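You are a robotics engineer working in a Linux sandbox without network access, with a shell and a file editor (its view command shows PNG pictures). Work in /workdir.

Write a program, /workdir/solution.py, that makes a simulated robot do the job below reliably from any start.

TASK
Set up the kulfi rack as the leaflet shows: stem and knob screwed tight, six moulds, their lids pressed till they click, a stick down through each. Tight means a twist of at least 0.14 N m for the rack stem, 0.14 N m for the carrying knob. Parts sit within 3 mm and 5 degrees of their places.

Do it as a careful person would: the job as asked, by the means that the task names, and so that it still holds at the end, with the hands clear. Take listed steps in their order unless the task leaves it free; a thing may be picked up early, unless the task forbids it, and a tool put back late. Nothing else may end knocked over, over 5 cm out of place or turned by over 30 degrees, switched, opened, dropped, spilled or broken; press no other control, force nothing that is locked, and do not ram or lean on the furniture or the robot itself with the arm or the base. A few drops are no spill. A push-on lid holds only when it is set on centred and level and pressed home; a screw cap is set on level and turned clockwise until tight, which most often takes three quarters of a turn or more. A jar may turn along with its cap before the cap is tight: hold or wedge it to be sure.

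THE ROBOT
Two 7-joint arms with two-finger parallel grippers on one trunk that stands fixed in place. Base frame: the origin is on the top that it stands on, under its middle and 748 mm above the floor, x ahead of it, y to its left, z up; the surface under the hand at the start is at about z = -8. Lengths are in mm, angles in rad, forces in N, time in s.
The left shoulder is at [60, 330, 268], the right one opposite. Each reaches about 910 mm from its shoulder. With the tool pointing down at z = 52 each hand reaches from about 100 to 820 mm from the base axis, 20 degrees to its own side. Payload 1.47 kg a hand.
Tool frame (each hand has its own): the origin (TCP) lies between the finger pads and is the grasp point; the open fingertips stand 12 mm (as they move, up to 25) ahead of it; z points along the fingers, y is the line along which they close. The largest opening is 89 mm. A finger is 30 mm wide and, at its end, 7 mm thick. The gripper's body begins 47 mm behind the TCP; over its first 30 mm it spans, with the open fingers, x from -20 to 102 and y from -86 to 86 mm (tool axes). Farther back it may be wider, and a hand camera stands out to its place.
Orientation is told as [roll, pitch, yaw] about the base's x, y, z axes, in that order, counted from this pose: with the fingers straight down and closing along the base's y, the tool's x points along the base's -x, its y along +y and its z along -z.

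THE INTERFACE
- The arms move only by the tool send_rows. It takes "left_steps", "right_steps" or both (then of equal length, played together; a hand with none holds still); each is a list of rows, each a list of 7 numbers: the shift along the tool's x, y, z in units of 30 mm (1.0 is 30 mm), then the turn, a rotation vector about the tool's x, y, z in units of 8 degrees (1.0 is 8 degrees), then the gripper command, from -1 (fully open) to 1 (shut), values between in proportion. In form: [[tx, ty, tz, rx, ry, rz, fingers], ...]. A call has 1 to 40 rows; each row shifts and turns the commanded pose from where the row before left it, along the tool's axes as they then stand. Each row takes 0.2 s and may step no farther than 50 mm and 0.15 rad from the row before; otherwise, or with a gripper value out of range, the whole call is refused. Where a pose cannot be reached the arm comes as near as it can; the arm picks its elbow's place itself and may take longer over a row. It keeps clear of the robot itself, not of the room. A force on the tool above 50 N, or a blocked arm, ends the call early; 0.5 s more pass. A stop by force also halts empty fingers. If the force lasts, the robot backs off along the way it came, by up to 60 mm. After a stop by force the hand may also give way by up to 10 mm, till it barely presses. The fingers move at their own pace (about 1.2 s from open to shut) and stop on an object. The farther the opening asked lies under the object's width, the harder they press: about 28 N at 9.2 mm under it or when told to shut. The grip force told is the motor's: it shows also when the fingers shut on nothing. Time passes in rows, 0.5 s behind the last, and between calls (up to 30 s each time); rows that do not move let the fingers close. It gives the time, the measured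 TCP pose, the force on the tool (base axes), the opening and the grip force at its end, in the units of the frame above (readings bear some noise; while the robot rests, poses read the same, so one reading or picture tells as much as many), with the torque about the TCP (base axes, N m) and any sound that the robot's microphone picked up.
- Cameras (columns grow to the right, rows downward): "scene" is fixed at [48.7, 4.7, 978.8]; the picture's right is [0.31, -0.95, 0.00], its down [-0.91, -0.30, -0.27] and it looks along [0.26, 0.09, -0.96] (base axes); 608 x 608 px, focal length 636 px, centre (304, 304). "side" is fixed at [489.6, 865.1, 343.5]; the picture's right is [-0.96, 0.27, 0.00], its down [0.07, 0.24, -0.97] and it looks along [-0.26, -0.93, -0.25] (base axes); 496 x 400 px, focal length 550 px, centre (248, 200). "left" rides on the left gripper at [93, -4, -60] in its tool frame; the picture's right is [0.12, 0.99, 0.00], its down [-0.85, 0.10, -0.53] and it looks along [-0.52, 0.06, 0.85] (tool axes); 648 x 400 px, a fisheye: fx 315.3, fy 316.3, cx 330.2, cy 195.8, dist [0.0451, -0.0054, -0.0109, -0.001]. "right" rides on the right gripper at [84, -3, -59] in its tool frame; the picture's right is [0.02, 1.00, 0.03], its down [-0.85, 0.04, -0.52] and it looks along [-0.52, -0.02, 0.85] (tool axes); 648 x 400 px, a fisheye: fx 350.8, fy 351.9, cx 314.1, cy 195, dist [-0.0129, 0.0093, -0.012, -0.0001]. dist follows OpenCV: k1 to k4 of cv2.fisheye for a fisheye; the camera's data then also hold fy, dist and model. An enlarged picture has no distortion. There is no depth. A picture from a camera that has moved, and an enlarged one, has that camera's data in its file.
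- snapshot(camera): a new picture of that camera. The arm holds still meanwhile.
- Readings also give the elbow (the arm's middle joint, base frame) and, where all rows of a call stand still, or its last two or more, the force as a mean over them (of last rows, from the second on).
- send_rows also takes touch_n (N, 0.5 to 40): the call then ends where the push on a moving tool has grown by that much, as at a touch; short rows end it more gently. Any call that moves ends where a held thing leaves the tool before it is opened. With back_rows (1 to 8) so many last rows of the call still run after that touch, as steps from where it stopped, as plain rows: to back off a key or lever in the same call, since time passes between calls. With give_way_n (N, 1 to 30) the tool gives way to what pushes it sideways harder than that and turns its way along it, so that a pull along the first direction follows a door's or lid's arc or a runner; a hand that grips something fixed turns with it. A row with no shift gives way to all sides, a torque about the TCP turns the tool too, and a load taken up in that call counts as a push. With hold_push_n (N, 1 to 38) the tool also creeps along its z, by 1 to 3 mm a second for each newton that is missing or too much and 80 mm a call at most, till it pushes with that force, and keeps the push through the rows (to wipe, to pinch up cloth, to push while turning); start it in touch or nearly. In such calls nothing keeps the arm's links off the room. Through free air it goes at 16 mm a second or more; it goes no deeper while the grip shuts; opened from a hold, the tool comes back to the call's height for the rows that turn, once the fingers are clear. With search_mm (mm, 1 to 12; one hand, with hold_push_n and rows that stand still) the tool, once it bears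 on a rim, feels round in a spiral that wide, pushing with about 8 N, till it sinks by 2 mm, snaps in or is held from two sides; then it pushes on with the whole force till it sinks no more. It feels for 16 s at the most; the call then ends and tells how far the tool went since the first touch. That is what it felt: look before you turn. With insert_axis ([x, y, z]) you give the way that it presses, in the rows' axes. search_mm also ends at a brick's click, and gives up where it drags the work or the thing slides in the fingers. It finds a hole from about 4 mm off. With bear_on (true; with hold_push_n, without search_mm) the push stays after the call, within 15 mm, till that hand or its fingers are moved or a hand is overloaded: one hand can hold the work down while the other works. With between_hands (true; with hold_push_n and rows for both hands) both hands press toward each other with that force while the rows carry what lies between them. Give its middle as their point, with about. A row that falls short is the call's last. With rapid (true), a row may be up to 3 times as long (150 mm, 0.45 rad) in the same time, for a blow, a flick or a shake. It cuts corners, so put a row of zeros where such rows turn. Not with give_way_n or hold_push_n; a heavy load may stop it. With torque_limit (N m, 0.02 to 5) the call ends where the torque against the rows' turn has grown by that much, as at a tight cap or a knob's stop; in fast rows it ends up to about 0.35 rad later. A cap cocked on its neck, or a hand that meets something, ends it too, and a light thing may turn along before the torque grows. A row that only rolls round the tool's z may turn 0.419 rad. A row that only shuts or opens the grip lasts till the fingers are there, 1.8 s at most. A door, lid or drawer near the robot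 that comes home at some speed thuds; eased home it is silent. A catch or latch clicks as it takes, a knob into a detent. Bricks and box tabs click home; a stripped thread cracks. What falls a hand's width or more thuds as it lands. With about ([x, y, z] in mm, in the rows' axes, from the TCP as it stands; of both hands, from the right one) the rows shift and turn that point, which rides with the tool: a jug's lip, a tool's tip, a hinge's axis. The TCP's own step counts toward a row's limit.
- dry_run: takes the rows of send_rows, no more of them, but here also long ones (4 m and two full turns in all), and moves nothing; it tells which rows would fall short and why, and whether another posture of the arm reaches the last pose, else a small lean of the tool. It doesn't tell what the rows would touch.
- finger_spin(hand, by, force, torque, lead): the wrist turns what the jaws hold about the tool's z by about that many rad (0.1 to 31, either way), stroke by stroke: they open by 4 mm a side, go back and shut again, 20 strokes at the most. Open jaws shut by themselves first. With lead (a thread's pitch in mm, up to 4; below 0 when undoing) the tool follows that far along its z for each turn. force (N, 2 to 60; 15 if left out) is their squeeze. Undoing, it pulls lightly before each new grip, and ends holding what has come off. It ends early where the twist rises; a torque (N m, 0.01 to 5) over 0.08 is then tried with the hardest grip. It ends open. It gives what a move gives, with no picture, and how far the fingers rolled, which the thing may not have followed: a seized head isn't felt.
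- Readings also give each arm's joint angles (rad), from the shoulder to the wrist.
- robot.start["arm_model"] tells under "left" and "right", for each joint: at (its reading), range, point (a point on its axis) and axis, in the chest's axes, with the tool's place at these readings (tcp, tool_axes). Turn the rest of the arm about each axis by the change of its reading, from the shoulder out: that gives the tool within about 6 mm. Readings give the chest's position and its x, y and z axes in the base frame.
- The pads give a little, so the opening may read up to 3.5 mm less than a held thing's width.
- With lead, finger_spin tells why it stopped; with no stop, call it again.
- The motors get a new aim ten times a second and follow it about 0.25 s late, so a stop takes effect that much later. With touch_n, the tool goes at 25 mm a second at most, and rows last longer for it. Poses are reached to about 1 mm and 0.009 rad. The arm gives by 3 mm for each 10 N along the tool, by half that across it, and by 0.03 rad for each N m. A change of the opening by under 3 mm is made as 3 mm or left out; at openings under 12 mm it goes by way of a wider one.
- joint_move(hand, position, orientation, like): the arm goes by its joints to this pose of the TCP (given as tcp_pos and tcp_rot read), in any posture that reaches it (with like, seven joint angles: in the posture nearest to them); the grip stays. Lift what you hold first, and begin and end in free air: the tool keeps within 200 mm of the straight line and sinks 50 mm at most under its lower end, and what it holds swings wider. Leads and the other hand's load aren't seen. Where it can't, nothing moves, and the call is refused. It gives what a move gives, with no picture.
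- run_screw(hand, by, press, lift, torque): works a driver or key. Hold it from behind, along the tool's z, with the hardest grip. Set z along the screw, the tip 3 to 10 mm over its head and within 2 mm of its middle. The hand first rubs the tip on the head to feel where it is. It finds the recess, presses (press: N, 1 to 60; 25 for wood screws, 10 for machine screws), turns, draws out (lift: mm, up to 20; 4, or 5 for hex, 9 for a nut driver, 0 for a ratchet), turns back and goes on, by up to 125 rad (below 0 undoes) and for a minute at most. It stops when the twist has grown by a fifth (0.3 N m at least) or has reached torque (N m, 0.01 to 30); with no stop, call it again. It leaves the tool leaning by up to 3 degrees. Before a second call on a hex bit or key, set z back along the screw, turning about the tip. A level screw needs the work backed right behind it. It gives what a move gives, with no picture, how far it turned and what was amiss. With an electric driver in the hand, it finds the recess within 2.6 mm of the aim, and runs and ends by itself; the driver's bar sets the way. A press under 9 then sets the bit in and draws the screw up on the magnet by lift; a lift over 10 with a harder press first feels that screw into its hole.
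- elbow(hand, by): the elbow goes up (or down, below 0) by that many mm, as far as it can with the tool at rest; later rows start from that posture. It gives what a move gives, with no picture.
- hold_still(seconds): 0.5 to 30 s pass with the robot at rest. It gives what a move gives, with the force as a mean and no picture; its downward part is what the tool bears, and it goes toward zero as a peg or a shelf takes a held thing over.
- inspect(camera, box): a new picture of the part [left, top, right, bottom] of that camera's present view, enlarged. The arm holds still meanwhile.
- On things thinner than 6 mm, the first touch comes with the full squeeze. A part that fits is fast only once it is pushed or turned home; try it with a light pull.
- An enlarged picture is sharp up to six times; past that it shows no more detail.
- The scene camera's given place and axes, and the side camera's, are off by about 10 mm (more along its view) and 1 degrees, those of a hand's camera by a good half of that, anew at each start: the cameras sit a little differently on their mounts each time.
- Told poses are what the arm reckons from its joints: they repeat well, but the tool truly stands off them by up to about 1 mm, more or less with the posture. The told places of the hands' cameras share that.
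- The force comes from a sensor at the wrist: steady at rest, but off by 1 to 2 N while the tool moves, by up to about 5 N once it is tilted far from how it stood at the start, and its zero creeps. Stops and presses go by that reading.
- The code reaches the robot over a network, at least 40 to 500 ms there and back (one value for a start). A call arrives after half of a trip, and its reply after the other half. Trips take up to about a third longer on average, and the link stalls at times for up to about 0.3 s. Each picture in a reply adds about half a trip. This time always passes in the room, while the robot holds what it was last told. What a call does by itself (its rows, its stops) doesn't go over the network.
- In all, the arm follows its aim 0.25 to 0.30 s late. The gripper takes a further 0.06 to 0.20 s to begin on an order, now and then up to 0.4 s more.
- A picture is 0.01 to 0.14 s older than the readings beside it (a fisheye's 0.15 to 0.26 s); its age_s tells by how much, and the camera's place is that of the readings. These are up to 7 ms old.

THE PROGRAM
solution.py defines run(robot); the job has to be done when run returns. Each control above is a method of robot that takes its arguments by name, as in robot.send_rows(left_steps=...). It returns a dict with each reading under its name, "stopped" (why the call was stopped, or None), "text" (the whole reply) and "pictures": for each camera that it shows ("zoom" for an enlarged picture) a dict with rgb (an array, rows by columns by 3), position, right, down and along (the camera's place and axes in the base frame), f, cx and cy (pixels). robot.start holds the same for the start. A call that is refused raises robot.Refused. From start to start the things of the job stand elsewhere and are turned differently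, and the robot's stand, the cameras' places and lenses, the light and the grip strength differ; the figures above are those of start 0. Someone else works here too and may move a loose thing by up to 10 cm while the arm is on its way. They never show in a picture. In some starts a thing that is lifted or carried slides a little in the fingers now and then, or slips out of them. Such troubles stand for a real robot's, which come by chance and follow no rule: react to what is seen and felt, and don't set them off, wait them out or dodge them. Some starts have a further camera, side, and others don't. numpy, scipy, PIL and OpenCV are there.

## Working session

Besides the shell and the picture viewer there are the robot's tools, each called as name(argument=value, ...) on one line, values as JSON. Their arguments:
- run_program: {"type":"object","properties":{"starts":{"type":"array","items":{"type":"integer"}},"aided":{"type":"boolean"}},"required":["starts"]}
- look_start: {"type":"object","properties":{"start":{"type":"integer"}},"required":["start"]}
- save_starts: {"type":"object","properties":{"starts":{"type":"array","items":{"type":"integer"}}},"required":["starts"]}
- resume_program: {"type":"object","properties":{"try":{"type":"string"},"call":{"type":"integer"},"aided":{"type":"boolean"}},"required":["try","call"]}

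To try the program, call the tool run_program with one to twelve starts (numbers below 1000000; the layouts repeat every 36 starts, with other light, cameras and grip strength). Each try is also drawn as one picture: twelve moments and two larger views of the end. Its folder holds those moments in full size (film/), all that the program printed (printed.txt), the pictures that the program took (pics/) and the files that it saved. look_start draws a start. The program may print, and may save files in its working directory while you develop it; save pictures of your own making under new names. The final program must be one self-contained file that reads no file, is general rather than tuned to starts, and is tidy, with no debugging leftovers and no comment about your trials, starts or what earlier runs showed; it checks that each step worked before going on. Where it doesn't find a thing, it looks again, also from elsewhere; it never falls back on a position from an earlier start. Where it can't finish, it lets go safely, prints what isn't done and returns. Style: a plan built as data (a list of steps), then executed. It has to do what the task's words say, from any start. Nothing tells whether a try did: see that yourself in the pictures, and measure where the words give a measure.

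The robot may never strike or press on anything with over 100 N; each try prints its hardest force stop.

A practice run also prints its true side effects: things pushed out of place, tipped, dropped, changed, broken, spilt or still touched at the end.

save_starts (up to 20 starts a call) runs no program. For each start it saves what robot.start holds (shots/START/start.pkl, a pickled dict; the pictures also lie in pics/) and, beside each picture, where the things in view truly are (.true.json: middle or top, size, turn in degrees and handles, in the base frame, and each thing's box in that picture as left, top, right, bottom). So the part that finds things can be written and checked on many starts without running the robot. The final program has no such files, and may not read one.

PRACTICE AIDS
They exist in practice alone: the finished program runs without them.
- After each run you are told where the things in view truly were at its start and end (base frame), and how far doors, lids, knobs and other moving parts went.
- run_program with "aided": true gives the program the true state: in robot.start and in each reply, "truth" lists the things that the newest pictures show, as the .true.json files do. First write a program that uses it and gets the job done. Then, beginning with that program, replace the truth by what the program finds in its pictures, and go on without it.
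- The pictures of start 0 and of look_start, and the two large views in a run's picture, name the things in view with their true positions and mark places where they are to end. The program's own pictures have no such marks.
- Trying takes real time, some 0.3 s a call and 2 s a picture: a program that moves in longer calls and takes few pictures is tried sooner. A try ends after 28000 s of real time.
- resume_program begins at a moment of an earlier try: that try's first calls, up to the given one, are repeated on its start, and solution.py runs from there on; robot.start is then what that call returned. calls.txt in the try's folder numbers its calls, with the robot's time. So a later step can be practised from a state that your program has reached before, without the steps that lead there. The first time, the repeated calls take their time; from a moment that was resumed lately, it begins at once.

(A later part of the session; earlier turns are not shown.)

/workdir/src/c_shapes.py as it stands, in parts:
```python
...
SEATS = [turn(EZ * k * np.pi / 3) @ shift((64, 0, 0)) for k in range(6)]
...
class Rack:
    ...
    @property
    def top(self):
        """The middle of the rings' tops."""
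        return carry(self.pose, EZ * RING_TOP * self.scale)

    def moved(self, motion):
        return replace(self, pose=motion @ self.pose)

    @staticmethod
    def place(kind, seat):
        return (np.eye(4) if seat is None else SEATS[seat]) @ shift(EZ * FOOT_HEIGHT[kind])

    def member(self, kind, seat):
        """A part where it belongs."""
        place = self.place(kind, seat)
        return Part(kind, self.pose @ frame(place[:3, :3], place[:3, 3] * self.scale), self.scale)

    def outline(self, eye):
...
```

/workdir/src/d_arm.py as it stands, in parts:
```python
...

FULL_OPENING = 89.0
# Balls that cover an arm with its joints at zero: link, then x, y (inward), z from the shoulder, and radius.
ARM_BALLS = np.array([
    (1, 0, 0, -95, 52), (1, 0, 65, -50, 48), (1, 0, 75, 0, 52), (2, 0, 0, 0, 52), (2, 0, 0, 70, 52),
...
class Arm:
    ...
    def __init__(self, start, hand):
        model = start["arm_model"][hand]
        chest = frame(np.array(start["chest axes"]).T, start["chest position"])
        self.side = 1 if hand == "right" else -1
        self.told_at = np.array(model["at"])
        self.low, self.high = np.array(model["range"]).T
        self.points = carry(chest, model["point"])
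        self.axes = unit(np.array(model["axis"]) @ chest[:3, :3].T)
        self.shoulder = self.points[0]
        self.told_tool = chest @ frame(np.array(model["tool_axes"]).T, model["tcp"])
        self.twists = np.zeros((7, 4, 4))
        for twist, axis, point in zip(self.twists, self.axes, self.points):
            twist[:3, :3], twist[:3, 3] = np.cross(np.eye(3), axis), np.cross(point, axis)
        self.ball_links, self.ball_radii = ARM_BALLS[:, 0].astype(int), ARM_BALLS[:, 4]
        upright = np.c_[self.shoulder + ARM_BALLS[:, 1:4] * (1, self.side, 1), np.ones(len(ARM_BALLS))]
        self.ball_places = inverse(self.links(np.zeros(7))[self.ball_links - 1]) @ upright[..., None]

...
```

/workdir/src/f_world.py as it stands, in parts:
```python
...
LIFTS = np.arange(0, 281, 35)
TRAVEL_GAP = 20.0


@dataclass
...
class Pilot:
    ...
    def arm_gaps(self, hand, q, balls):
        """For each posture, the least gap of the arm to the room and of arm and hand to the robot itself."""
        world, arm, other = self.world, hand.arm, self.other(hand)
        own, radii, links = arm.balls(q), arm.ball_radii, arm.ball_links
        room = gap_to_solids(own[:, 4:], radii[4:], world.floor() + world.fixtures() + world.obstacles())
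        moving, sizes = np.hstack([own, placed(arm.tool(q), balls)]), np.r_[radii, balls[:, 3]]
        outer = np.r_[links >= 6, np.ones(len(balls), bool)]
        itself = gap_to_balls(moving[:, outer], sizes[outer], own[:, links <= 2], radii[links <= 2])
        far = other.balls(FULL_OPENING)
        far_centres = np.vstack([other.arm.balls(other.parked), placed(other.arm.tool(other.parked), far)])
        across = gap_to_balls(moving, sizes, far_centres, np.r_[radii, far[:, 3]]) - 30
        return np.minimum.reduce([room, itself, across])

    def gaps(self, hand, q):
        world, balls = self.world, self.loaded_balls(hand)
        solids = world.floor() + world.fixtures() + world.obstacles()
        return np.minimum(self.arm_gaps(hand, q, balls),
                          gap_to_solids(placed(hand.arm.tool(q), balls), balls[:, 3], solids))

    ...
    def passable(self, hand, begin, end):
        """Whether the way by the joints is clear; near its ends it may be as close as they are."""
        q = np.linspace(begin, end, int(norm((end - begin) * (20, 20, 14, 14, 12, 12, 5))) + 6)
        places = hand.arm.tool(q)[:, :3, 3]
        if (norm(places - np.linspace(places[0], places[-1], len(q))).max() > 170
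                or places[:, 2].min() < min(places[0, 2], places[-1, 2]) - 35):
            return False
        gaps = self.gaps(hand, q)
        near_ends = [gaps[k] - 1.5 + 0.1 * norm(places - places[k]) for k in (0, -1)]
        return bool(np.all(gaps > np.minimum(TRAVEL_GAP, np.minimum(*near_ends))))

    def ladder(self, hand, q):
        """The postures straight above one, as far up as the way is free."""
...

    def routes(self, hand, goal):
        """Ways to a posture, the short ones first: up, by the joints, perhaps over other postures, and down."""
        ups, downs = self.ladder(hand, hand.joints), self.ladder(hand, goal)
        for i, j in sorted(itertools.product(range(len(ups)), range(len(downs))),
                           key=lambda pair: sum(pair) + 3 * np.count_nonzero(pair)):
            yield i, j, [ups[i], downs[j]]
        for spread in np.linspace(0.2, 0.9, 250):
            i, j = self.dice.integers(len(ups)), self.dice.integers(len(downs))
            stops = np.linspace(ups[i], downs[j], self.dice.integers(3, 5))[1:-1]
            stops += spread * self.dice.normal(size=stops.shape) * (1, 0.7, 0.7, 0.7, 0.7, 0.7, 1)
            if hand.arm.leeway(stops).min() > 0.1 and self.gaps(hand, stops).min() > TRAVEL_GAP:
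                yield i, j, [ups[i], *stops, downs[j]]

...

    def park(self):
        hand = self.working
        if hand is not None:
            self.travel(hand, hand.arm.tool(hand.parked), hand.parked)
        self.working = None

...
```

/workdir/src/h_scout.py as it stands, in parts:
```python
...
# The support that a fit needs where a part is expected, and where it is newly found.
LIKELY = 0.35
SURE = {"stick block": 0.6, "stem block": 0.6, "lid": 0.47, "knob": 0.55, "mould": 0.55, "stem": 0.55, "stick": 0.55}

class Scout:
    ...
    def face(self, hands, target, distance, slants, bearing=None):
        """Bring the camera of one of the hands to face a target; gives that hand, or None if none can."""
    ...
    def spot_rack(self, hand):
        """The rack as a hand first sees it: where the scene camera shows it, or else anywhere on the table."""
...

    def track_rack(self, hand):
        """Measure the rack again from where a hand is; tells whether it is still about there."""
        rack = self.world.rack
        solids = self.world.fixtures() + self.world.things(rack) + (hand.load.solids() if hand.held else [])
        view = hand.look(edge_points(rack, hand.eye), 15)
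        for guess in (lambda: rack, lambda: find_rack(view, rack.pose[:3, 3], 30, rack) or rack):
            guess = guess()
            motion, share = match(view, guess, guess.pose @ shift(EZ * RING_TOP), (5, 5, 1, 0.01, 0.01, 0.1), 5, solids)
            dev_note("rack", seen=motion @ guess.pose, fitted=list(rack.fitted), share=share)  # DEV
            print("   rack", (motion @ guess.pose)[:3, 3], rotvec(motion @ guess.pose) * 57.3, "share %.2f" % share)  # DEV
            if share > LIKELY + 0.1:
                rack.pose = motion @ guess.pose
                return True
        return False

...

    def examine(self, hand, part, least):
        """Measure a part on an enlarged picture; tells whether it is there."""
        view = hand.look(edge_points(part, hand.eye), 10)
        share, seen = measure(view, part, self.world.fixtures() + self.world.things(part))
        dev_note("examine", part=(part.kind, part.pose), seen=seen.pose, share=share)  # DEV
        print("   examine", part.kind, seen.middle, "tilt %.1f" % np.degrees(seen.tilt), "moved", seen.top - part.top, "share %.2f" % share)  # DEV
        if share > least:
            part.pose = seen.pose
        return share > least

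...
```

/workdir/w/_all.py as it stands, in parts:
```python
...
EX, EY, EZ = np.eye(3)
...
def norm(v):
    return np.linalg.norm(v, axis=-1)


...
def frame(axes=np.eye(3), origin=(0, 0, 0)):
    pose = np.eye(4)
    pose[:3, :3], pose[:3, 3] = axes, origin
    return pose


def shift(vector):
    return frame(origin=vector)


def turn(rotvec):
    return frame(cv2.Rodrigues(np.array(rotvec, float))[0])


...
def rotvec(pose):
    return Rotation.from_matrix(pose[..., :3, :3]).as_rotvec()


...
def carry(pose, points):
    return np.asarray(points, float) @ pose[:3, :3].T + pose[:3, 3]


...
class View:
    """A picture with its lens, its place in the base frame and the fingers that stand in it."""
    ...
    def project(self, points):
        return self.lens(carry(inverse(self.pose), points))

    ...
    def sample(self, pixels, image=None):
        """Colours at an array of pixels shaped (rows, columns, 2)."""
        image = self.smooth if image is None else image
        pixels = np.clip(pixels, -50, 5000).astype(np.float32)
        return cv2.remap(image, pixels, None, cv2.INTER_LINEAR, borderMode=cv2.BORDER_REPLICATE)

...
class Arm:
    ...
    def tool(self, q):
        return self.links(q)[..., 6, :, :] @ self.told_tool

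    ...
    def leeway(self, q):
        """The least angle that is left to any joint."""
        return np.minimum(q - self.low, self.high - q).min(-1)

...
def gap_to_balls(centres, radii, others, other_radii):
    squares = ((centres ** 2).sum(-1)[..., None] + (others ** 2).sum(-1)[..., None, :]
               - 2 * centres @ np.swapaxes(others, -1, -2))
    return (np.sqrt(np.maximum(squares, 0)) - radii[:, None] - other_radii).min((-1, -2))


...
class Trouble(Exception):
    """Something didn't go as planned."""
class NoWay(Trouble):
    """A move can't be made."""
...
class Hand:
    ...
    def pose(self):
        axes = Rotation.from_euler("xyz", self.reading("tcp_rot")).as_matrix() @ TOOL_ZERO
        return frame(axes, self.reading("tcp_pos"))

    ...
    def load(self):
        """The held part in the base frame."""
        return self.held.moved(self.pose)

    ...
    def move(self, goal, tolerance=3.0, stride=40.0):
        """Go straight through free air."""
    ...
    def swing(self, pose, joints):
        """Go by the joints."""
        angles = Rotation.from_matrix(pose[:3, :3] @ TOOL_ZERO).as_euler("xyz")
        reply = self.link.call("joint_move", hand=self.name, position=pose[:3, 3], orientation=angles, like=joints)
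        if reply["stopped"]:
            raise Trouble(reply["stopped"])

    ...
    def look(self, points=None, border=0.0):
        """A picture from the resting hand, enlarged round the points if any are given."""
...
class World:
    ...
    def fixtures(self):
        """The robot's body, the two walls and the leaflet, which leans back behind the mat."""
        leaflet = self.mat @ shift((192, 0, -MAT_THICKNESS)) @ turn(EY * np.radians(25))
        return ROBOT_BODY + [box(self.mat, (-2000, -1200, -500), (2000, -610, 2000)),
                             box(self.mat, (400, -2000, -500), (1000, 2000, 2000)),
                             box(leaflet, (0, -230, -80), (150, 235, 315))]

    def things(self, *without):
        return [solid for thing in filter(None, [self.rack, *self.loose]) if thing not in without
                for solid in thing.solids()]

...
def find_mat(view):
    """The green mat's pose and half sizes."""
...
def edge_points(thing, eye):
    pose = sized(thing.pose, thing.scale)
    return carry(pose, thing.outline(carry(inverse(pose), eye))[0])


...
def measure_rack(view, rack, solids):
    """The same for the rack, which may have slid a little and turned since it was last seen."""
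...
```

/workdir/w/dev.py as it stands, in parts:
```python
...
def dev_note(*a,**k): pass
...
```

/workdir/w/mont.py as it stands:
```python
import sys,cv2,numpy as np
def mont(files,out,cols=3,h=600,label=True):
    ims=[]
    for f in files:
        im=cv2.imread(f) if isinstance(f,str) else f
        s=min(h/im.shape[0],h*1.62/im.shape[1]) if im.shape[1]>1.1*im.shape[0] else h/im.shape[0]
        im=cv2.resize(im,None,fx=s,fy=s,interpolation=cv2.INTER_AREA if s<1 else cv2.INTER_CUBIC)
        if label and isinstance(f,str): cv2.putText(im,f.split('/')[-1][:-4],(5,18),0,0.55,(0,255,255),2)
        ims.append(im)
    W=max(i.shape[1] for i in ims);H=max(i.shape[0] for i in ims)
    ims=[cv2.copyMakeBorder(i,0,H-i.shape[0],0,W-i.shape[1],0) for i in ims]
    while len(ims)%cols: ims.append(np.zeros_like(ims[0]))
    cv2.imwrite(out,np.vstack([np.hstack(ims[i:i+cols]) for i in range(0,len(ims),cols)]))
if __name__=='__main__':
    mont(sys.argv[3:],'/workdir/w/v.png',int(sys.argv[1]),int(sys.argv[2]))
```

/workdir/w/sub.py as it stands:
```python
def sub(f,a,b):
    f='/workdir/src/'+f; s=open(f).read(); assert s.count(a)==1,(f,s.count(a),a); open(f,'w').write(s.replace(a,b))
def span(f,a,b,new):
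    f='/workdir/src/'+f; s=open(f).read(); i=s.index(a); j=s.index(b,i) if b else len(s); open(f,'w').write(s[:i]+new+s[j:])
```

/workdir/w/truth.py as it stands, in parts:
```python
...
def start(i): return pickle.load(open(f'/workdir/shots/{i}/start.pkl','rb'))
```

```bash
cd /workdir && ls w; cat w/build.sh w/devtail.py w/resume.py w/sum.py w/sub.py w/tw.py w/fake.py; ls; ls tries 2>/dev/null | tail -30
```

```text
_all.py
_tail.py
a.txt
armfit.py
b.txt
base.py
build.sh
cal.pkl
cal2.pkl
cal3.pkl
calls.py
cam.py
dev.py
devtail.py
e1.py
e2.py
e3.py
e4.py
e5.py
fake.py
hough.py
kin.py
log.sh
m0.png
m1.png
m2.png
m3.png
m4.png
m5.png
meas.py
meas2.py
meas3.py
mk.sh
mont.py
resume.py
room.py
sub.py
sum.py
t.py
t1.py
t10.py
t11.py
t12.py
t13.py
t2.py
t3.py
t4.py
t5.py
t6.py
t7.py
t8.py
t9.py
truth.py
tw.py
v.png
v2.png
#!/bin/bash
# build.sh dev|final [extra tail files]
cd /workdir
if [ "$1" = final ]; then cat src/*.py | grep -v '# DEV$' > solution.py; else shift; cat src/*.py w/devtail.py "$@" > solution.py; fi
python -m py_compile solution.py && wc -l solution.py


# ================= DEV ONLY
import pickle, time, traceback, base64
np.set_printoptions(suppress=True, precision=1, linewidth=220)
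RESUME = None
UNTIL = None
class Recorder:
    def __init__(s, robot):
        s.robot, s.start, s.Refused, s.log = robot, dict(robot.start), robot.Refused, []
        s.t0 = time.time(); s.base = RESUME['call'] if RESUME else 0
        if RESUME: s.start['pictures'] = {c: s.snapshot(camera=c)['pictures'][c] for c in ('scene', 'left', 'right')}
    def __getattr__(s, name):
        def call(**k):
            t = time.time()
            try: o = getattr(s.robot, name)(**k)
            except s.Refused as e:
                s.log.append((name, k, str(e))); print('  #%d REFUSED' % s.count(), name, e); raise
            e = dict(o); e['pictures'] = {c: {a: b for a, b in p.items() if a != 'rgb'} for c, p in o['pictures'].items()}; e['real'] = time.time() - t
            s.log.append((name, k, e))
            extra = [l for l in o['text'].split('\n') if not l.startswith(('left_', 'right_', 'chest', 'clock')) and 'joints allow' not in l and 'as was asked' not in l and 'stops so far' not in l and 'mean' not in l]
            if extra and name not in ('snapshot', 'inspect'): print('  #%d t=%s' % (s.count(), o.get('clock')), name, extra)
            return o
        return call
    def count(s): return s.base + sum(not isinstance(l[2], str) for l in s.log)
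def dev_state(job, tag):
    world, hands = job.world, job.hands
    P = lambda p: p and (p.kind, p.pose)
    st = dict(mat=world.mat.copy(), half=world.mat_half, rack=world.rack and (world.rack.pose, world.rack.scale, list(world.rack.fitted)), loose=[P(p) for p in world.loose], surveyed=world.surveyed,
              hands=[dict(correction=h.correction, parked=h.parked, mount=h.mount, opening=h.opening, held=P(h.held)) for h in hands], call=REC.count(), tag=tag,
              working=job.pilot.working and job.pilot.working.name, clicked=set(job.fitter.clicked))
    STATES.append(st)
    print('== [%s] call %d sim %.0f real %.0f cpu %.0f' % (tag, REC.count(), hands[0].link.readings['clock'], time.time() - REC.t0, time.process_time()))
def dev_plan(job, plan):
    names = [step[0] for step in plan]
    end = names.index(UNTIL) + 1 if UNTIL else None
    if not RESUME: return plan[:end]
    st, w = RESUME, job.world
    w.mat, w.mat_half, w.rack, w.surveyed = st['mat'], st['half'], Rack(*st['rack']), st.get('surveyed', True)
    w.loose = [Part(k, p, w.scale) for k, p in st['loose']]
    for h, d in zip(job.hands, st['hands']):
        h.correction, h.parked, h.mount, h.opening = d['correction'], d['parked'], d['mount'], d['opening']
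        if np.abs(h.joints - h.parked).max() > 0.1: job.pilot.working = h
    job.fitter.clicked = st.get('clicked', set())
    return plan[names.index(st['tag']) + 1:end]
STATES = []
def dev_note(tag, **k): REC.log[-1][2].setdefault('notes', []).append((tag, k))
_run = run
def run(robot):
    global REC
    REC = Recorder(robot)
    try: _run(REC)
    except Exception: print(traceback.format_exc())
    finally:
        pickle.dump((REC.log, STATES), open('log.pkl', 'wb'))
        print('\n' * 2000)
"""resume.py RUN 'tag' ['until'] : builds solution.py that goes on from that state"""
import sys,pickle,base64,os
log,S=pickle.load(open('/workdir/runs/%s/log.pkl'%sys.argv[1],'rb'))
st=[s for s in S if s['tag']==sys.argv[2]][-1]
if st['tag']=='surveyed': st['tag']='find the parts'
open('/workdir/w/_tail.py','w').write('RESUME = pickle.loads(base64.b64decode(%r))\nUNTIL = %r\n'%(base64.b64encode(pickle.dumps(st)).decode(),sys.argv[3] if len(sys.argv)>3 else None))
os.system('/workdir/w/build.sh dev /workdir/w/_tail.py '+' '.join(sys.argv[4:])); print('call',st['call'])
"""troubles and odd replies of the runs that match"""
import sys,glob,re
for d in sorted(glob.glob('/workdir/runs/%s'%sys.argv[1]),key=lambda d:(d.split('/')[-1][:3],int(d.split('start')[-1]))):
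    L=[l for l in open(d+'/printed.txt').read().split('\n') if l]
    print('##',d.split('/')[-1],[l for l in L if l.startswith('==')][-1:]); seen=set(); 
    for l in L:
        if l.startswith(('   ','==','  pick','survey','[','Not done','The kulfi')) and not l.startswith('    '): continue
        if 'torque grew' in l or re.search(r"\['heard: snap'(, 'hardest[^']*')?\]",l): continue
        k=re.sub(r'#\d+ t=[\d.]+ \w+','',l)
        if k in seen: continue
        seen.add(k); print(l[:int(sys.argv[2]) if len(sys.argv)>2 else 210])
def sub(f,a,b):
    f='/workdir/src/'+f; s=open(f).read(); assert s.count(a)==1,(f,s.count(a),a); open(f,'w').write(s.replace(a,b))
def span(f,a,b,new):
    f='/workdir/src/'+f; s=open(f).read(); i=s.index(a); j=s.index(b,i) if b else len(s); open(f,'w').write(s[:i]+new+s[j:])
from fake import *
def truth_world(i):
    robot=Fake(i); link=Link(robot); hands=[Hand(link,n) for n in HANDS]
    scene=View(robot.start['pictures']['scene'])
    w=World(*find_mat(scene)); T=truth(i)
    r=[t for t in T if t['name']=='mould rack'][0]; s=r['size'][0]/180
    stem=[t for t in T if t['name']=='rack stem']; sticks=[t for t in T if t['name']=='bamboo stick']
    z=(stem+sticks)[0]['foot_top_z'][0]-4*s
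    rough=find_rack(scene,np.array(r['centre']),40)
    w.rack=Rack(shift((*r['centre'][:2],z))@turn(EZ*np.radians(r['yaw'])),s)
    if rough is not None:
        d=w.rack.pose[:3,3]-rough.pose[:3,3]
        if norm(d[:2])<50: w.mat=shift(d)@w.mat
    w.mat[2,3]=z; w.surveyed=True
    if stem: w.add(Part('stem block',shift((*stem[0]['centre'][:2],z))@frame(w.mat[:3,:3]),s))
    if len(sticks)==6:
        P=np.array(sorted([t['centre'] for t in sticks],key=lambda c:c[1])); d=P[-1]-P[0]
        w.add(Part('stick block',shift((*P.mean(0)[:2],z))@turn(EZ*(np.arctan2(d[1],d[0])-np.pi/2)),s))
    else:
        for t in sticks: w.add(Part('stick',shift((*t['centre'][:2],z+4*s)),s))
    for k in ('mould','lid','knob'):
        for t in T:
            if t['name']==NAMES[k] and t['tilt']<30: w.add(Part(k,shift((*t['centre'][:2],t['centre'][2]-SHAPES[k].height*s/2)),s))
    p=Pilot(hands,w)
    for h in hands: p.choose_parking(h)
    return w,p,hands
FD=frame(np.diag([1.,-1,-1]))
def grasp(part,lean,dx=0):
    sh=part.shape
    return shift(EZ*sh.grip_height*part.scale)@turn(EY*lean)@FD@shift((dx,0,-(fingertip(sh.grip_width*part.scale)-sh.grip_depth)))
def approach(p,hand,part,grip,rise,spare):
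    wd=part.shape.grip_width*part.scale
    return p.station(hand,part.pose@SPINS@grip,rise,hand.balls(wd,wd+spare),p.world.things(part))
from dev import *
import time
class Fake:
    """kinematic stand-in"""
    class Refused(Exception): pass
    def __init__(s,i):
        s.start=start(i); s.r={k:v for k,v in s.start.items() if k not in('pictures','arm_model')}; s.arms={h:Arm(s.start,h) for h in HANDS}; s.calls=[]; s.t=0
    def put(s,h,q):
        T=s.arms[h].tool(q); s.r[h+'_joint angles']=list(q); s.r[h+'_tcp_pos']=T[:3,3]; s.r[h+'_tcp_rot']=Rotation.from_matrix(T[:3,:3]@TOOL_ZERO).as_euler('xyz')
    def out(s): s.r['clock']=s.t; return dict(s.r,stopped=None,text='',pictures={})
    def joint_move(s,hand,position,orientation,like):
        d=np.abs(np.array(like)-s.r[hand+'_joint angles']).max(); s.t+=0.9+d/1.2; s.calls.append(('jm',hand,round(d,1))); s.put(hand,np.array(like)); return s.out()
    def hold_still(s,seconds): s.t+=seconds; return s.out()
    def send_rows(s,**k):
        for h in HANDS:
            if h+'_steps' in k:
                q=np.array(s.r[h+'_joint angles']); T=s.arms[h].tool(q)
                for row in k[h+'_steps']:
                    T=T@nudge(np.array(row[:6])*np.repeat([30,np.radians(8)],3)); q=s.arms[h].solve(T[None],q[None],5)[0][0]; s.t+=0.2
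                    if s.arms[h].leeway(q)<0: print('LIMIT',h,q)
                s.put(h,q); s.r[h+'_width']=(1-row[6])*44.5; s.t+=0.6; s.calls.append(('rows',h,len(k[h+'_steps'])))
        return s.out()
__pycache__
pics
runs
shots
solution.py
src
start0
w
```

```bash
cd /workdir && cat w/dev.py w/calls.py w/log.sh; ls runs; cd w; python sum.py '019*' 170
```

```text
import glob,pickle,sys
from mont import mont
from truth import truth,start
exec(compile(''.join(open(f).read() for f in sorted(glob.glob('/workdir/src/*.py'))),'/workdir/w/_all.py','exec'))
open('/workdir/w/_all.py','w').write(''.join(open(f).read() for f in sorted(glob.glob('/workdir/src/*.py'))))
np.set_printoptions(suppress=True,precision=2,linewidth=170)
def canvas(v,g=1): return (255*(v.rgb[...,::-1]/255)**g).astype(np.uint8).copy()
def dots(im,px,c=(0,0,255),r=0):
    for p in np.clip(np.atleast_2d(px),-99,9999): cv2.circle(im,(int(round(p[0])),int(round(p[1]))),r,c,-1 if r<3 else 1)
    return im
import json
def loadpic(f):
    p=json.load(open(f[:-4]+'.json')); p['rgb']=cv2.imread(f)[...,::-1].copy(); return p
def loadrun(name):
    """pictures of a run with the readings before them; states"""
    d=glob.glob('/workdir/runs/%s'%name)[0]; log,states=pickle.load(open(d+'/log.pkl','rb'))
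    files=[f for f in sorted(glob.glob(d+'/pics/*.png'),key=lambda f:int(f.split('/')[-1].split('_')[0])) if not f.split('/')[-1].startswith('000')]
    out=[]; last=None
    for n,(name,k,o) in enumerate(log):
        if isinstance(o,str): continue
        if 'left_tcp_pos' in o: last=o
        if name in('snapshot','inspect'):
            out.append(dict(call=n+1,camera=k['camera'],zoom=name=='inspect',file=files[len(out)] if len(out)<len(files) else None,meta=list(o['pictures'].values())[0],readings=last,truth=o.get('truth'),notes=o.get('notes',[])))
    return out,states,log
class FH:
    def __init__(s,r,name): s.link=type('L',(),dict(readings=r)); s.name=name
    reading=Hand.reading; pose=Hand.pose; width=Hand.width; fingers=Hand.fingers
def toview(p,st):
    pic=dict(p['meta'],rgb=cv2.imread(p['file'])[...,::-1].copy())
    if p['camera'] not in HANDS: return View(pic)
    return View(pic,st['hands'][HANDS.index(p['camera'])]['correction'],FH(p['readings'],p['camera']).fingers())
def draw(im,v,outline,pose,c=(0,0,255)):
    pts,_=outline(carry(inverse(pose),v.eye)); return dots(im,v.project(carry(pose,pts)),c)
NAMES={'mould':'kulfi mould','lid':'mould lid','knob':'carrying knob','stem':'rack stem','stick':'bamboo stick','stem block':'rack stem','stick block':'bamboo stick'}
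def mkworld(st):
    w=World(st['mat'].copy(),st['half']); w.rack=Rack(*st['rack']); w.surveyed=True; w.loose=[Part(k,p,w.scale) for k,p in st['loose']]; return w
def dev_note(*a,**k): pass
def dev_state(*a,**k): pass
def state_before(S,call):
    return ([s for s in S if s['call']<=call and s['rack']] or [S[-1]])[-1]
def noted(run,tag):
    P,S,L=loadrun(run); ref=np.cumsum([isinstance(l[2],str) for l in L])
    for p in P:
        p['n']=p['call']-ref[p['call']-1]
        for t,k in p['notes']:
            if t==tag: yield p,k,dict(state_before(S,p['n']),hands=S[-1]['hands'])
def drawmet(v,thing,solids=(),im=None,txt=''):
    im=canvas(v) if im is None else im; local=inverse(v.pose)@sized(thing.pose,thing.scale); P,T=in_sight(v,thing,solids)(inverse(local)[:3,3])
    if len(P):
        px,n=trace(v,local,P,T); s=v.shows(px); px,n=px[s],n[s]; pm=v.focal[0]/norm(carry(local,P[s].mean(0)))
        o,w=nearest_edges(v,px,n,max(2,0.6*pm)); met=(w>0)&(np.abs(o)<max(0.8,0.35*pm)); dots(im,px[met],(0,255,255),1); dots(im,px[~met],(255,0,0),1)
    cv2.putText(im,txt,(5,20),0,0.6,(0,0,255),2); return im
import sys,pickle,numpy as np
np.set_printoptions(suppress=True,precision=2,linewidth=200)
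log,S=pickle.load(open('/workdir/runs/%s/log.pkl'%sys.argv[1],'rb'))
base=S[-1]['call']-0 if False else 0
n=int(sys.argv[4]) if len(sys.argv)>4 else 0
for name,k,o in log:
    n+=not isinstance(o,str)
    if not int(sys.argv[2])<=n<=int(sys.argv[3]): continue
    h=k.get('hand') or k.get('camera') or ('left' if 'left_steps' in k else 'right' if 'right_steps' in k else None)
    if isinstance(o,str): print(n,'REFUSED',name,h,np.array(k.get('position')),np.array(k.get('like'))); continue
    if name in('snapshot','inspect','hold_still'): print(n,name,h); continue
    print(n,name[:5],h[0],len(k.get(h+'_steps',[])) or '',k.get('touch_n',''),np.round(o[h+'_tcp_pos'],1),'q',np.array(o[h+'_joint angles']),'w',o[h+'_width'],'F',np.round(o[h+'_ft_force']),('like',np.array(k['like'])) if 'like' in k and np.abs(np.array(k['like'])-o[h+'_joint angles']).max()>0.15 else '',(o['stopped'] or '')[:60])
#!/bin/bash
grep -v '^$' /workdir/runs/$1*/printed.txt | sed -e "s/'size': \[[^]]*\], //g" -e "s/'name': //g" | cut -c1-${2:-200}; tail -1 /workdir/runs/$1*/calls.txt
003_start0
004_start12
005_start12
006_start30
007_start30
008_start0
009_start0
010_start0
011_start0
012_start0
013_start0
014_start0
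016_start0
016_start18
016_start26
016_start7
017_start11
017_start15
017_start18
017_start21
017_start23
017_start26
017_start27
017_start30
017_start32
017_start33
017_start4
017_start7
018_start23
019_start0
019_start1
019_start11
019_start15
019_start18
019_start2
019_start26
019_start3
019_start30
019_start32
019_start4
019_start7
## 019_start0 ['== [put stick 3 in] call 1033 sim 1966 real 2797 cpu 592']
find the parts: no clear way was found
  #446 REFUSED joint_move it found no way there; nothing moved
  #451 REFUSED joint_move it found no way there; nothing moved
  #454 REFUSED joint_move it found no way there; nothing moved
  #465 t=1039.9 send_rows ["right hand out of reach, approached as far as the arm can: row 6 (row 6: the arm would meet the robot's body; short by 31.0 mm and 0.0 rad)"]
  #466 t=1040.7 send_rows ["right hand out of reach, approached as far as the arm can: row 1 (row 1: the arm would meet the robot's body; short by 32.0 mm and 0.0 rad)"]
  #467 t=1041.4 send_rows ["right hand out of reach, approached as far as the arm can: row 1 (row 1: the arm would meet the robot's body; short by 33.0 mm and 0.0 rad)"]
  #479 t=1064.1 send_rows ["right hand out of reach, approached as far as the arm can: row 5 (row 5: the arm would meet the robot's body; short by 29.0 mm and 0.0 rad)"]
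put stick 4 in: the rack has been moved
## 019_start1 ['== [click lid 5 home] call 514 sim 824 real 1458 cpu 143']
put mould 6 in: the rack has been moved
set lid 1 on: the rack has been moved
set lid 6 on: the rack has been moved
## 019_start2 ['== [take the hands clear] call 640 sim 1036 real 1640 cpu 168']
  #438 t=699.0 send_rows ['the right forearm leant on something, up to 85 N', 'hardest press of base, trunk or arm so far: 57 N', 'stopped in row 3 (right hand): the arm 
set lid 5 on: stopped in row 3 (right hand): the arm was blocked (forearm on something outside); the commanded pose is now the measured one
  #439 t=704.0 joint_move ['the right forearm leant on something, up to 10 N', 'hardest press of base, trunk or arm so far: 57 N']
  #440 t=705.0 send_rows ['hardest press of base, trunk or arm so far: 57 N']
  #581 t=938.7 send_rows ['right hand out of reach, approached as far as the arm can: row 5 (row 5: the arm is stretched; short by 19.0 mm and 0.0 rad)', 'hardest press o
  #582 t=939.5 send_rows ['right hand out of reach, approached as far as the arm can: row 1 (row 1: the arm is stretched; short by 15.0 mm and 0.0 rad)', 'hardest press o
  #583 t=940.4 send_rows ['right hand out of reach, approached as far as the arm can: row 1 (row 1: the arm is stretched; short by 14.0 mm and 0.0 rad)', 'hardest press o
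put stick 5 in: the arm fell short
  #602 t=971.4 send_rows ['right hand out of reach, approached as far as the arm can: row 1 (row 1: the arm is stretched; short by 9.0 mm and 0.035 rad)', 'hardest press 
  #603 t=972.4 send_rows ['right hand out of reach, approached as far as the arm can: row 1 (row 1: the arm is stretched; short by 8.0 mm and 0.035 rad)', 'hardest press 
  #604 t=973.3 send_rows ['right hand out of reach, approached as far as the arm can: row 1 (row 1: the arm is stretched; short by 7.0 mm and 0.017 rad)', 'hardest press 
put stick 6 in: the arm fell short
put stick 6 in: the rack has been moved
## 019_start3 ['== [put stick 2 in] call 529 sim 833 real 1438 cpu 135']
put mould 3 in: the mould has been moved
put stick 3 in: the rack has been moved
## 019_start4 ['== [screw the stem tight] call 223 sim 486 real 901 cpu 201']
  #82 REFUSED joint_move it found no way there; nothing moved
set the knob on: a knob can't be reached
## 019_start7 ['== [put mould 5 in] call 373 sim 630 real 1130 cpu 102']
put mould 1 in: the rack has been moved
put mould 6 in: a mould can't be reached
## 019_start11 ['== [click lid 4 home] call 487 sim 773 real 1334 cpu 123']
  #55 REFUSED joint_move it found no way there; nothing moved
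  steady -14.739208654124297 [21.  -3.  -0.8] []
put mould 5 in: the fingers missed the mould
set lid 5 on: the rack has been moved
## 019_start15 ['== [set the stem on] call 105 sim 187 real 380 cpu 57']
screw the stem tight: the rack wasn't found again
## 019_start18 ['== [put mould 5 in] call 370 sim 621 real 1119 cpu 99']
  steady -77.4098040352892 [81.  -3.   1.8] []
put mould 6 in: a mould can't be reached
## 019_start26 ['== [put mould 4 in] call 853 sim 1791 real 2430 cpu 659']
  #259 t=618.1 send_rows ["right hand out of reach, approached as far as the arm can: row 2 (row 2: the arm would meet the robot's body; short by 22.0 mm and 0.0 rad)"]
  #260 t=618.9 send_rows ["right hand out of reach, approached as far as the arm can: row 1 (row 1: the arm would meet the robot's body; short by 22.0 mm and 0.0 rad)"]
  #267 t=632.7 send_rows ["right hand out of reach, approached as far as the arm can: row 2 (row 2: the arm would meet the robot's body; short by 23.0 mm and 0.0 rad)"]
  #268 t=633.5 send_rows ["right hand out of reach, approached as far as the arm can: row 1 (row 1: the arm would meet the robot's body; short by 24.0 mm and 0.0 rad)"]
  #269 t=634.3 send_rows ["right hand out of reach, approached as far as the arm can: row 1 (row 1: the arm would meet the robot's body; short by 23.0 mm and 0.0 rad)"]
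  #705 REFUSED joint_move it found no way there; nothing moved
put mould 2 in: the fingers missed the mould
put mould 5 in: a mould can't be reached
## 019_start30 ['== [put mould 5 in] call 454 sim 928 real 1475 cpu 324']
  #50 REFUSED joint_move it found no way there; nothing moved
put mould 6 in: a mould can't be reached
## 019_start32 ['== [put stick 2 in] call 607 sim 1064 real 1682 cpu 167']
  steady -28.409487772381 [33. -3. -1.] []
set lid 3 on: the rack has been moved
put stick 2 in: the rack has been moved
put stick 3 in: the rack has been moved
```

```bash
cd /workdir && ls shots | tr '\n' ' '; ls shots/0 shots/0/pics; ls pics | head; cat w/truth.py; cat w/mont.py
```

```text
0 1 10 11 12 13 14 15 16 17 18 19 2 20 21 22 23 24 25 26 27 28 29 3 30 31 32 33 34 35 36 4 5 51 54 6 7 8 9 shots/0:
pics
start.pkl

shots/0/pics:
000_left.json
000_left.png
000_left.true.json
000_right.json
000_right.png
000_right.true.json
000_scene.json
000_scene.png
000_scene.true.json
000_side.json
000_side.png
000_side.true.json
import json,pickle
def truth(i):
    T={}
    for c in ['scene','left','right','side']:
        try:
            for t in json.load(open(f'/workdir/shots/{i}/pics/000_{c}.true.json'))['things']:
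                T[(t['name'],tuple(t['centre']))]=t
        except FileNotFoundError: pass
    return list(T.values())
def start(i): return pickle.load(open(f'/workdir/shots/{i}/start.pkl','rb'))
import sys,cv2,numpy as np
def mont(files,out,cols=3,h=600,label=True):
    ims=[]
    for f in files:
        im=cv2.imread(f) if isinstance(f,str) else f
        s=min(h/im.shape[0],h*1.62/im.shape[1]) if im.shape[1]>1.1*im.shape[0] else h/im.shape[0]
        im=cv2.resize(im,None,fx=s,fy=s,interpolation=cv2.INTER_AREA if s<1 else cv2.INTER_CUBIC)
        if label and isinstance(f,str): cv2.putText(im,f.split('/')[-1][:-4],(5,18),0,0.55,(0,255,255),2)
        ims.append(im)
    W=max(i.shape[1] for i in ims);H=max(i.shape[0] for i in ims)
    ims=[cv2.copyMakeBorder(i,0,H-i.shape[0],0,W-i.shape[1],0) for i in ims]
    while len(ims)%cols: ims.append(np.zeros_like(ims[0]))
    cv2.imwrite(out,np.vstack([np.hstack(ims[i:i+cols]) for i in range(0,len(ims),cols)]))
if __name__=='__main__':
    mont(sys.argv[3:],'/workdir/w/v.png',int(sys.argv[1]),int(sys.argv[2]))
```

View /workdir/start0/pics/000_scene.png

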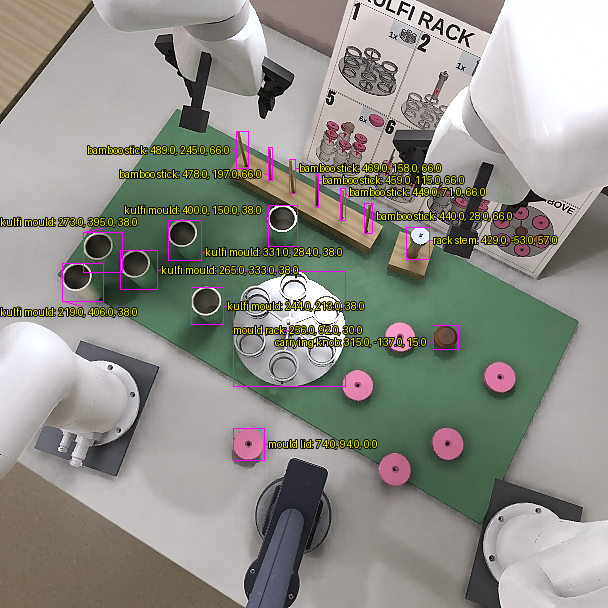

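```bash
cd /workdir/w && cat > t14.py <<'E'
from dev import *
ims=[]
for i in list(range(0,36))+[36,51,54]:
    s=start(i); v=View(s['pictures']['scene']); mat,half=find_mat(v)
    leaf=mat@shift((192,0,-8))@turn(EY*np.radians(25))
    ys=np.linspace(240,-240,320); zs=np.linspace(330,0,220)
    P=carry(leaf,ys[None,:,None]*EY+zs[:,None,None]*EZ)
    im=v.sample(v.project(P),v.rgb)[...,::-1].astype(np.uint8).copy(); cv2.putText(im,str(i),(5,18),0,0.6,(0,0,255),2); ims.append(im)
mont(ims[:30],'v.png',5,200)
E
python t14.py
```

```text
(no output)
```

View /workdir/w/v.png

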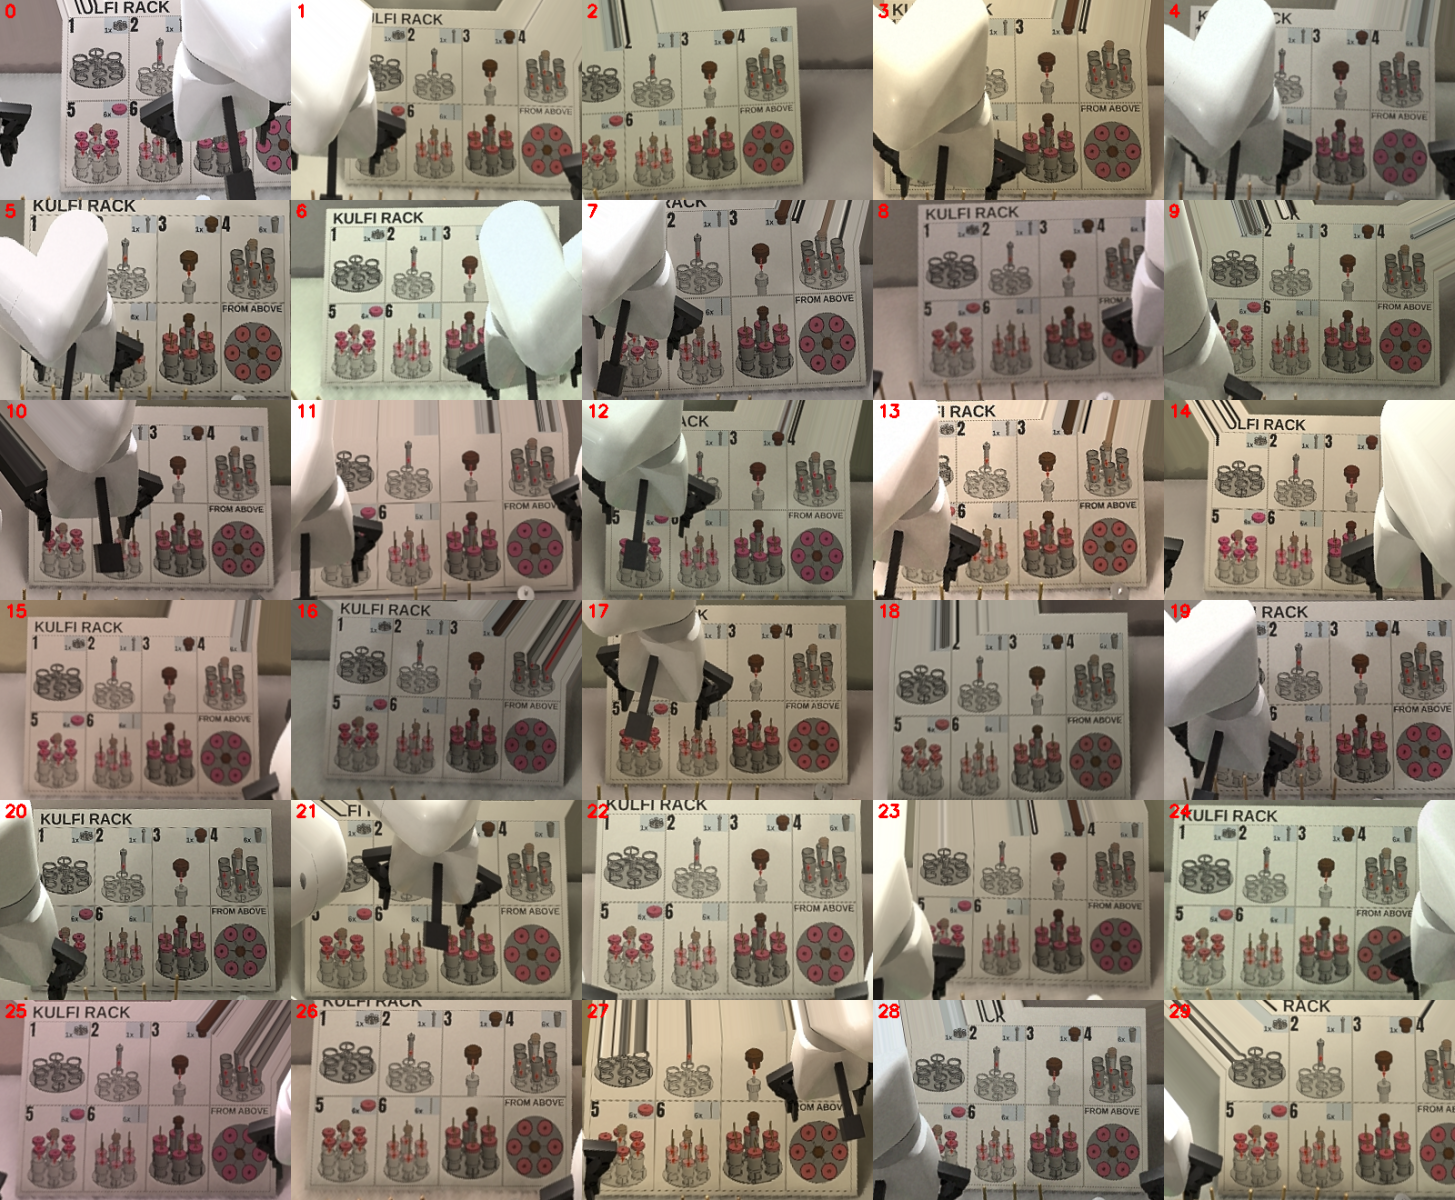

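```bash
cd /workdir/w && cp -r ../src /workdir/w/src_c4 && cat > e6.py <<'E'
from sub import *
span('h_scout.py','    def track_rack(','    def examine(','''    def track_rack(self, hand, guesses=()):
        """Measure the rack again from where a hand is; tells whether it is about where it was, or is guessed."""
        world, guesses = self.world, guesses or [self.world.rack]
        solids = world.fixtures() + world.things(world.rack) + (hand.load.solids() if hand.held else [])
        view = hand.look(edge_points(guesses[0], hand.eye), 15)
        share, seen = max((measure_rack(view, guess, solids) for guess in guesses), key=lambda fit: fit[0])
        dev_note("rack", seen=seen.pose, fitted=list(seen.fitted), share=share)  # DEV
        print("   rack", seen.pose[:3, 3], rotvec(seen.pose) * 57.3, "share %.2f" % share)  # DEV
        if share > RACK_SEEN:
            world.rack.pose = seen.pose
        return share > RACK_SEEN

    def regain_rack(self, hand):
        """Find the rack again: by a better look at where it was, or else anywhere and turned any way."""
        for guesses in (lambda: [self.world.rack], lambda: self.spot_rack(hand).turnings()):
            guesses = guesses()
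            if self.face([hand], guesses[0].top, 300, (0.3, 0.1, 0.6)) and self.track_rack(hand, guesses):
                return
        raise Trouble("the rack wasn't found again")

''')
sub('h_scout.py','LIKELY = 0.35\n','LIKELY, RACK_SEEN = 0.35, 0.32\n')
sub('c_shapes.py','''    @staticmethod
    def place(kind, seat):''','''    def turnings(self):
        """The rack turned in each of the ways that leave its rings where they are."""
        return [replace(self, pose=self.pose @ frame(seat[:3, :3])) for seat in SEATS]

    @staticmethod
    def place(kind, seat):''')
sub('d_arm.py','''        self.points = carry(chest''','''        self.low[3], self.high[3] = ELBOW_RANGE
        self.points = carry(chest''')
sub('d_arm.py','FULL_OPENING = 89.0\n','FULL_OPENING = 89.0\nELBOW_RANGE = 0.72, 3.0     # an arm that is stretched or folded farther swings its elbow by itself\n')
E
python e6.py; sed -n 1,60p t7.py; ls -t t*.py | head -8
```

```text
from tw import *
LE=(0.0,0.1,0.19,0.27,0.36,-0.25,-0.5,-0.7,-0.85,-1.0)
for i in map(int,sys.argv[1:]):
    w,p,hands=truth_world(i); s=w.scale; t0=time.time(); n=0
    out='%2d s%.2f in%4.0f x%4.0f|'%(i,s,w.inside_mat(w.rack.pose[:3,3]),carry(inverse(w.mat),w.rack.pose[:3,3])[0])
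    w.rack.fitted=[('stem',None),('knob',None)]; w.loose=[q for q in w.loose if q.kind not in('stem','knob')]
    for kind in ('mould','lid','stick'):
        if kind!='mould': w.loose=[q for q in w.loose if q.kind not in('mould',)]
        base=list(w.rack.fitted)
        for seat in range(6):
            w.rack.fitted=base+[(kind,k) for k in range(6) if k!=seat]
            part=Part(kind,w.rack.goal(kind,seat),s); res=''
            for h in hands:
                c='-'
                for j,lean in enumerate(LE):
                    n+=1
                    if approach(p,h,part,grasp(part,lean),EZ*90,6): c=str(j); break
                res+=c
            out+=' '+res
        out+=' |'
        w.rack.fitted=base+[(kind,k) for k in range(6)]
    print(out,'%.0fms'%((time.time()-t0)/n*1e3),flush=True)
t14.py
t13.py
t12.py
t11.py
t10.py
t9.py
t8.py
t7.py
```

```bash
cd /workdir/w && cat > e7.py <<'E'
from sub import *
sub('f_world.py','''        across = gap_to_balls(moving, sizes, far_centres, np.r_[radii, far[:, 3]]) - 30
        return np.minimum.reduce([room, itself, across])''','''        across = gap_to_balls(moving, sizes, far_centres, np.r_[radii, far[:, 3]])
        return np.minimum.reduce([room - 8, itself - 18, across - 30])''')
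sub('f_world.py','"""For each posture, the least gap of the arm to the room and of arm and hand to the robot itself."""','"""For each posture, the least gap beyond a margin: of the arm to the room, and of the robot to itself."""')
span('f_world.py','    def routes(','    def park(','''    def route(self, hand, goal):
        """A way to a posture: how far straight up, the postures to go through by the joints, and how far down."""
        trees = [[(lift, [q]) for lift, q in zip(LIFTS, self.ladder(hand, end))] for end in (hand.joints, goal)]
        pairs = sorted(itertools.product(*trees), key=lambda pair: sum(lift + 100 * bool(lift) for lift, _ in pair))
        for (up, out), (down, back) in pairs:
            if self.passable(hand, out[0], back[0]):
                return up, out + back, down
        for spread in np.linspace(0.2, 0.8, 600):
            begin, end = (tree[self.dice.integers(len(tree))][1][-1] for tree in trees)
            q = begin + self.dice.random() * (end - begin) + spread * self.dice.normal(size=7)
            if hand.arm.leeway(q) < 0.1 or self.gaps(hand, q[None])[0] < TRAVEL_GAP:
                continue
            grown = []
            for tree in trees:
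                lift, path = min(tree, key=lambda branch: norm((branch[1][-1] - q) * JOINT_WEIGHTS))
                if self.passable(hand, path[-1], q):
                    tree.append((lift, path + [q]))
                    grown.append(tree[-1])
            if len(grown) == 2:
                (up, out), (down, back) = grown
                return up, out + back[-2::-1], down
        raise NoWay("no clear way was found")

    def travel(self, hand, pose, joints):
        up, route, down = self.route(hand, joints)
        if up:
            hand.move(shift(EZ * up) @ hand.pose)
        for stop in route[1:-1]:
            hand.swing(hand.arm.tool(stop), stop)
        hand.swing(shift(EZ * down) @ pose, route[-1])
        if down:
            hand.move(pose)

''')
sub('f_world.py','int(norm((end - begin) * (20, 20, 14, 14, 12, 12, 5))) + 6','int(norm((end - begin) * JOINT_WEIGHTS)) + 6')
sub('f_world.py','TRAVEL_GAP = 20.0\n','TRAVEL_GAP = 20.0\nJOINT_WEIGHTS = np.array([20, 20, 14, 14, 12, 12, 5])\n')
E
python e7.py; cat t11.py | head -40; cat t13.py | head -50
```

```text
from dev import *
import time
rng=np.random.default_rng(0)
for run in sys.argv[1:]:
    seenf=set(); R=[]; W=[]; t0=time.time()
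    for p,k,st in noted(run,'rack'):
        key=(len(k['fitted']),)
        if key in seenf and len(k['fitted'])>2 or p['file'] in seenf: continue
        seenf|={key,p['file']}
        if len(k['fitted'])>2 and len(k['fitted'])%2: continue
        v=toview(p,st); r=Rack(k['seen'],st['rack'][1],k['fitted']); T=[t for t in p['truth'] if t['name']=='mould rack']
        g=r.moved(about(r.pose,(*rng.uniform(-4,4,2),0,0,0,rng.uniform(-0.2,0.2))))
        sh,f=measure_rack(v,g,[])
        if T:
            t=T[0]; e=carry(f.pose,EZ*32*f.scale)-t['centre']; ey=(np.degrees(np.arctan2(f.pose[1,0],f.pose[0,0]))-t['yaw']+30)%60-30
            R.append((sh,norm(e[:2]),abs(ey)))
        a=rng.uniform(0,7); W.append(measure_rack(v,r.moved(shift(heading(a)*rng.uniform(20,70))),[])[0])
        if len(R)>14: break
    R=np.array(R); print(run,'share',R[:,0],'err max',R[:,1:].max(0),'wrong',np.sort(W)[-3:],'%.1fs'%((time.time()-t0)/2/len(W)))
from dev import *
ims=[]
for run,c in (('019_start4',(545,304,15)),('019_start26',(220,359,9)),('019_start30',(222,254,10))):
    P,S,L=loadrun(run); st=[s for s in S if s['tag']=='find the parts'][0]; got=[]
    for p in P:
        if p['zoom'] or p['camera']=='scene' or p['call']>st['call']: continue
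        v=toview(p,st); px=v.project(np.array(c,float))
        if v.shows(px,40): got.append((norm(v.eye-c),p,v,px))
    got.sort(key=lambda g:g[0])
    for d,p,v,px in got[:7]:
        im=cv2.getRectSubPix(canvas(v),(120,120),tuple(map(float,px))); im=cv2.resize(im,(240,240),interpolation=cv2.INTER_CUBIC); cv2.putText(im,'%d d%.0f'%(p['call'],d),(5,20),0,0.6,(0,0,255),2); ims.append(im)
mont(ims,'v.png',7,240)
```

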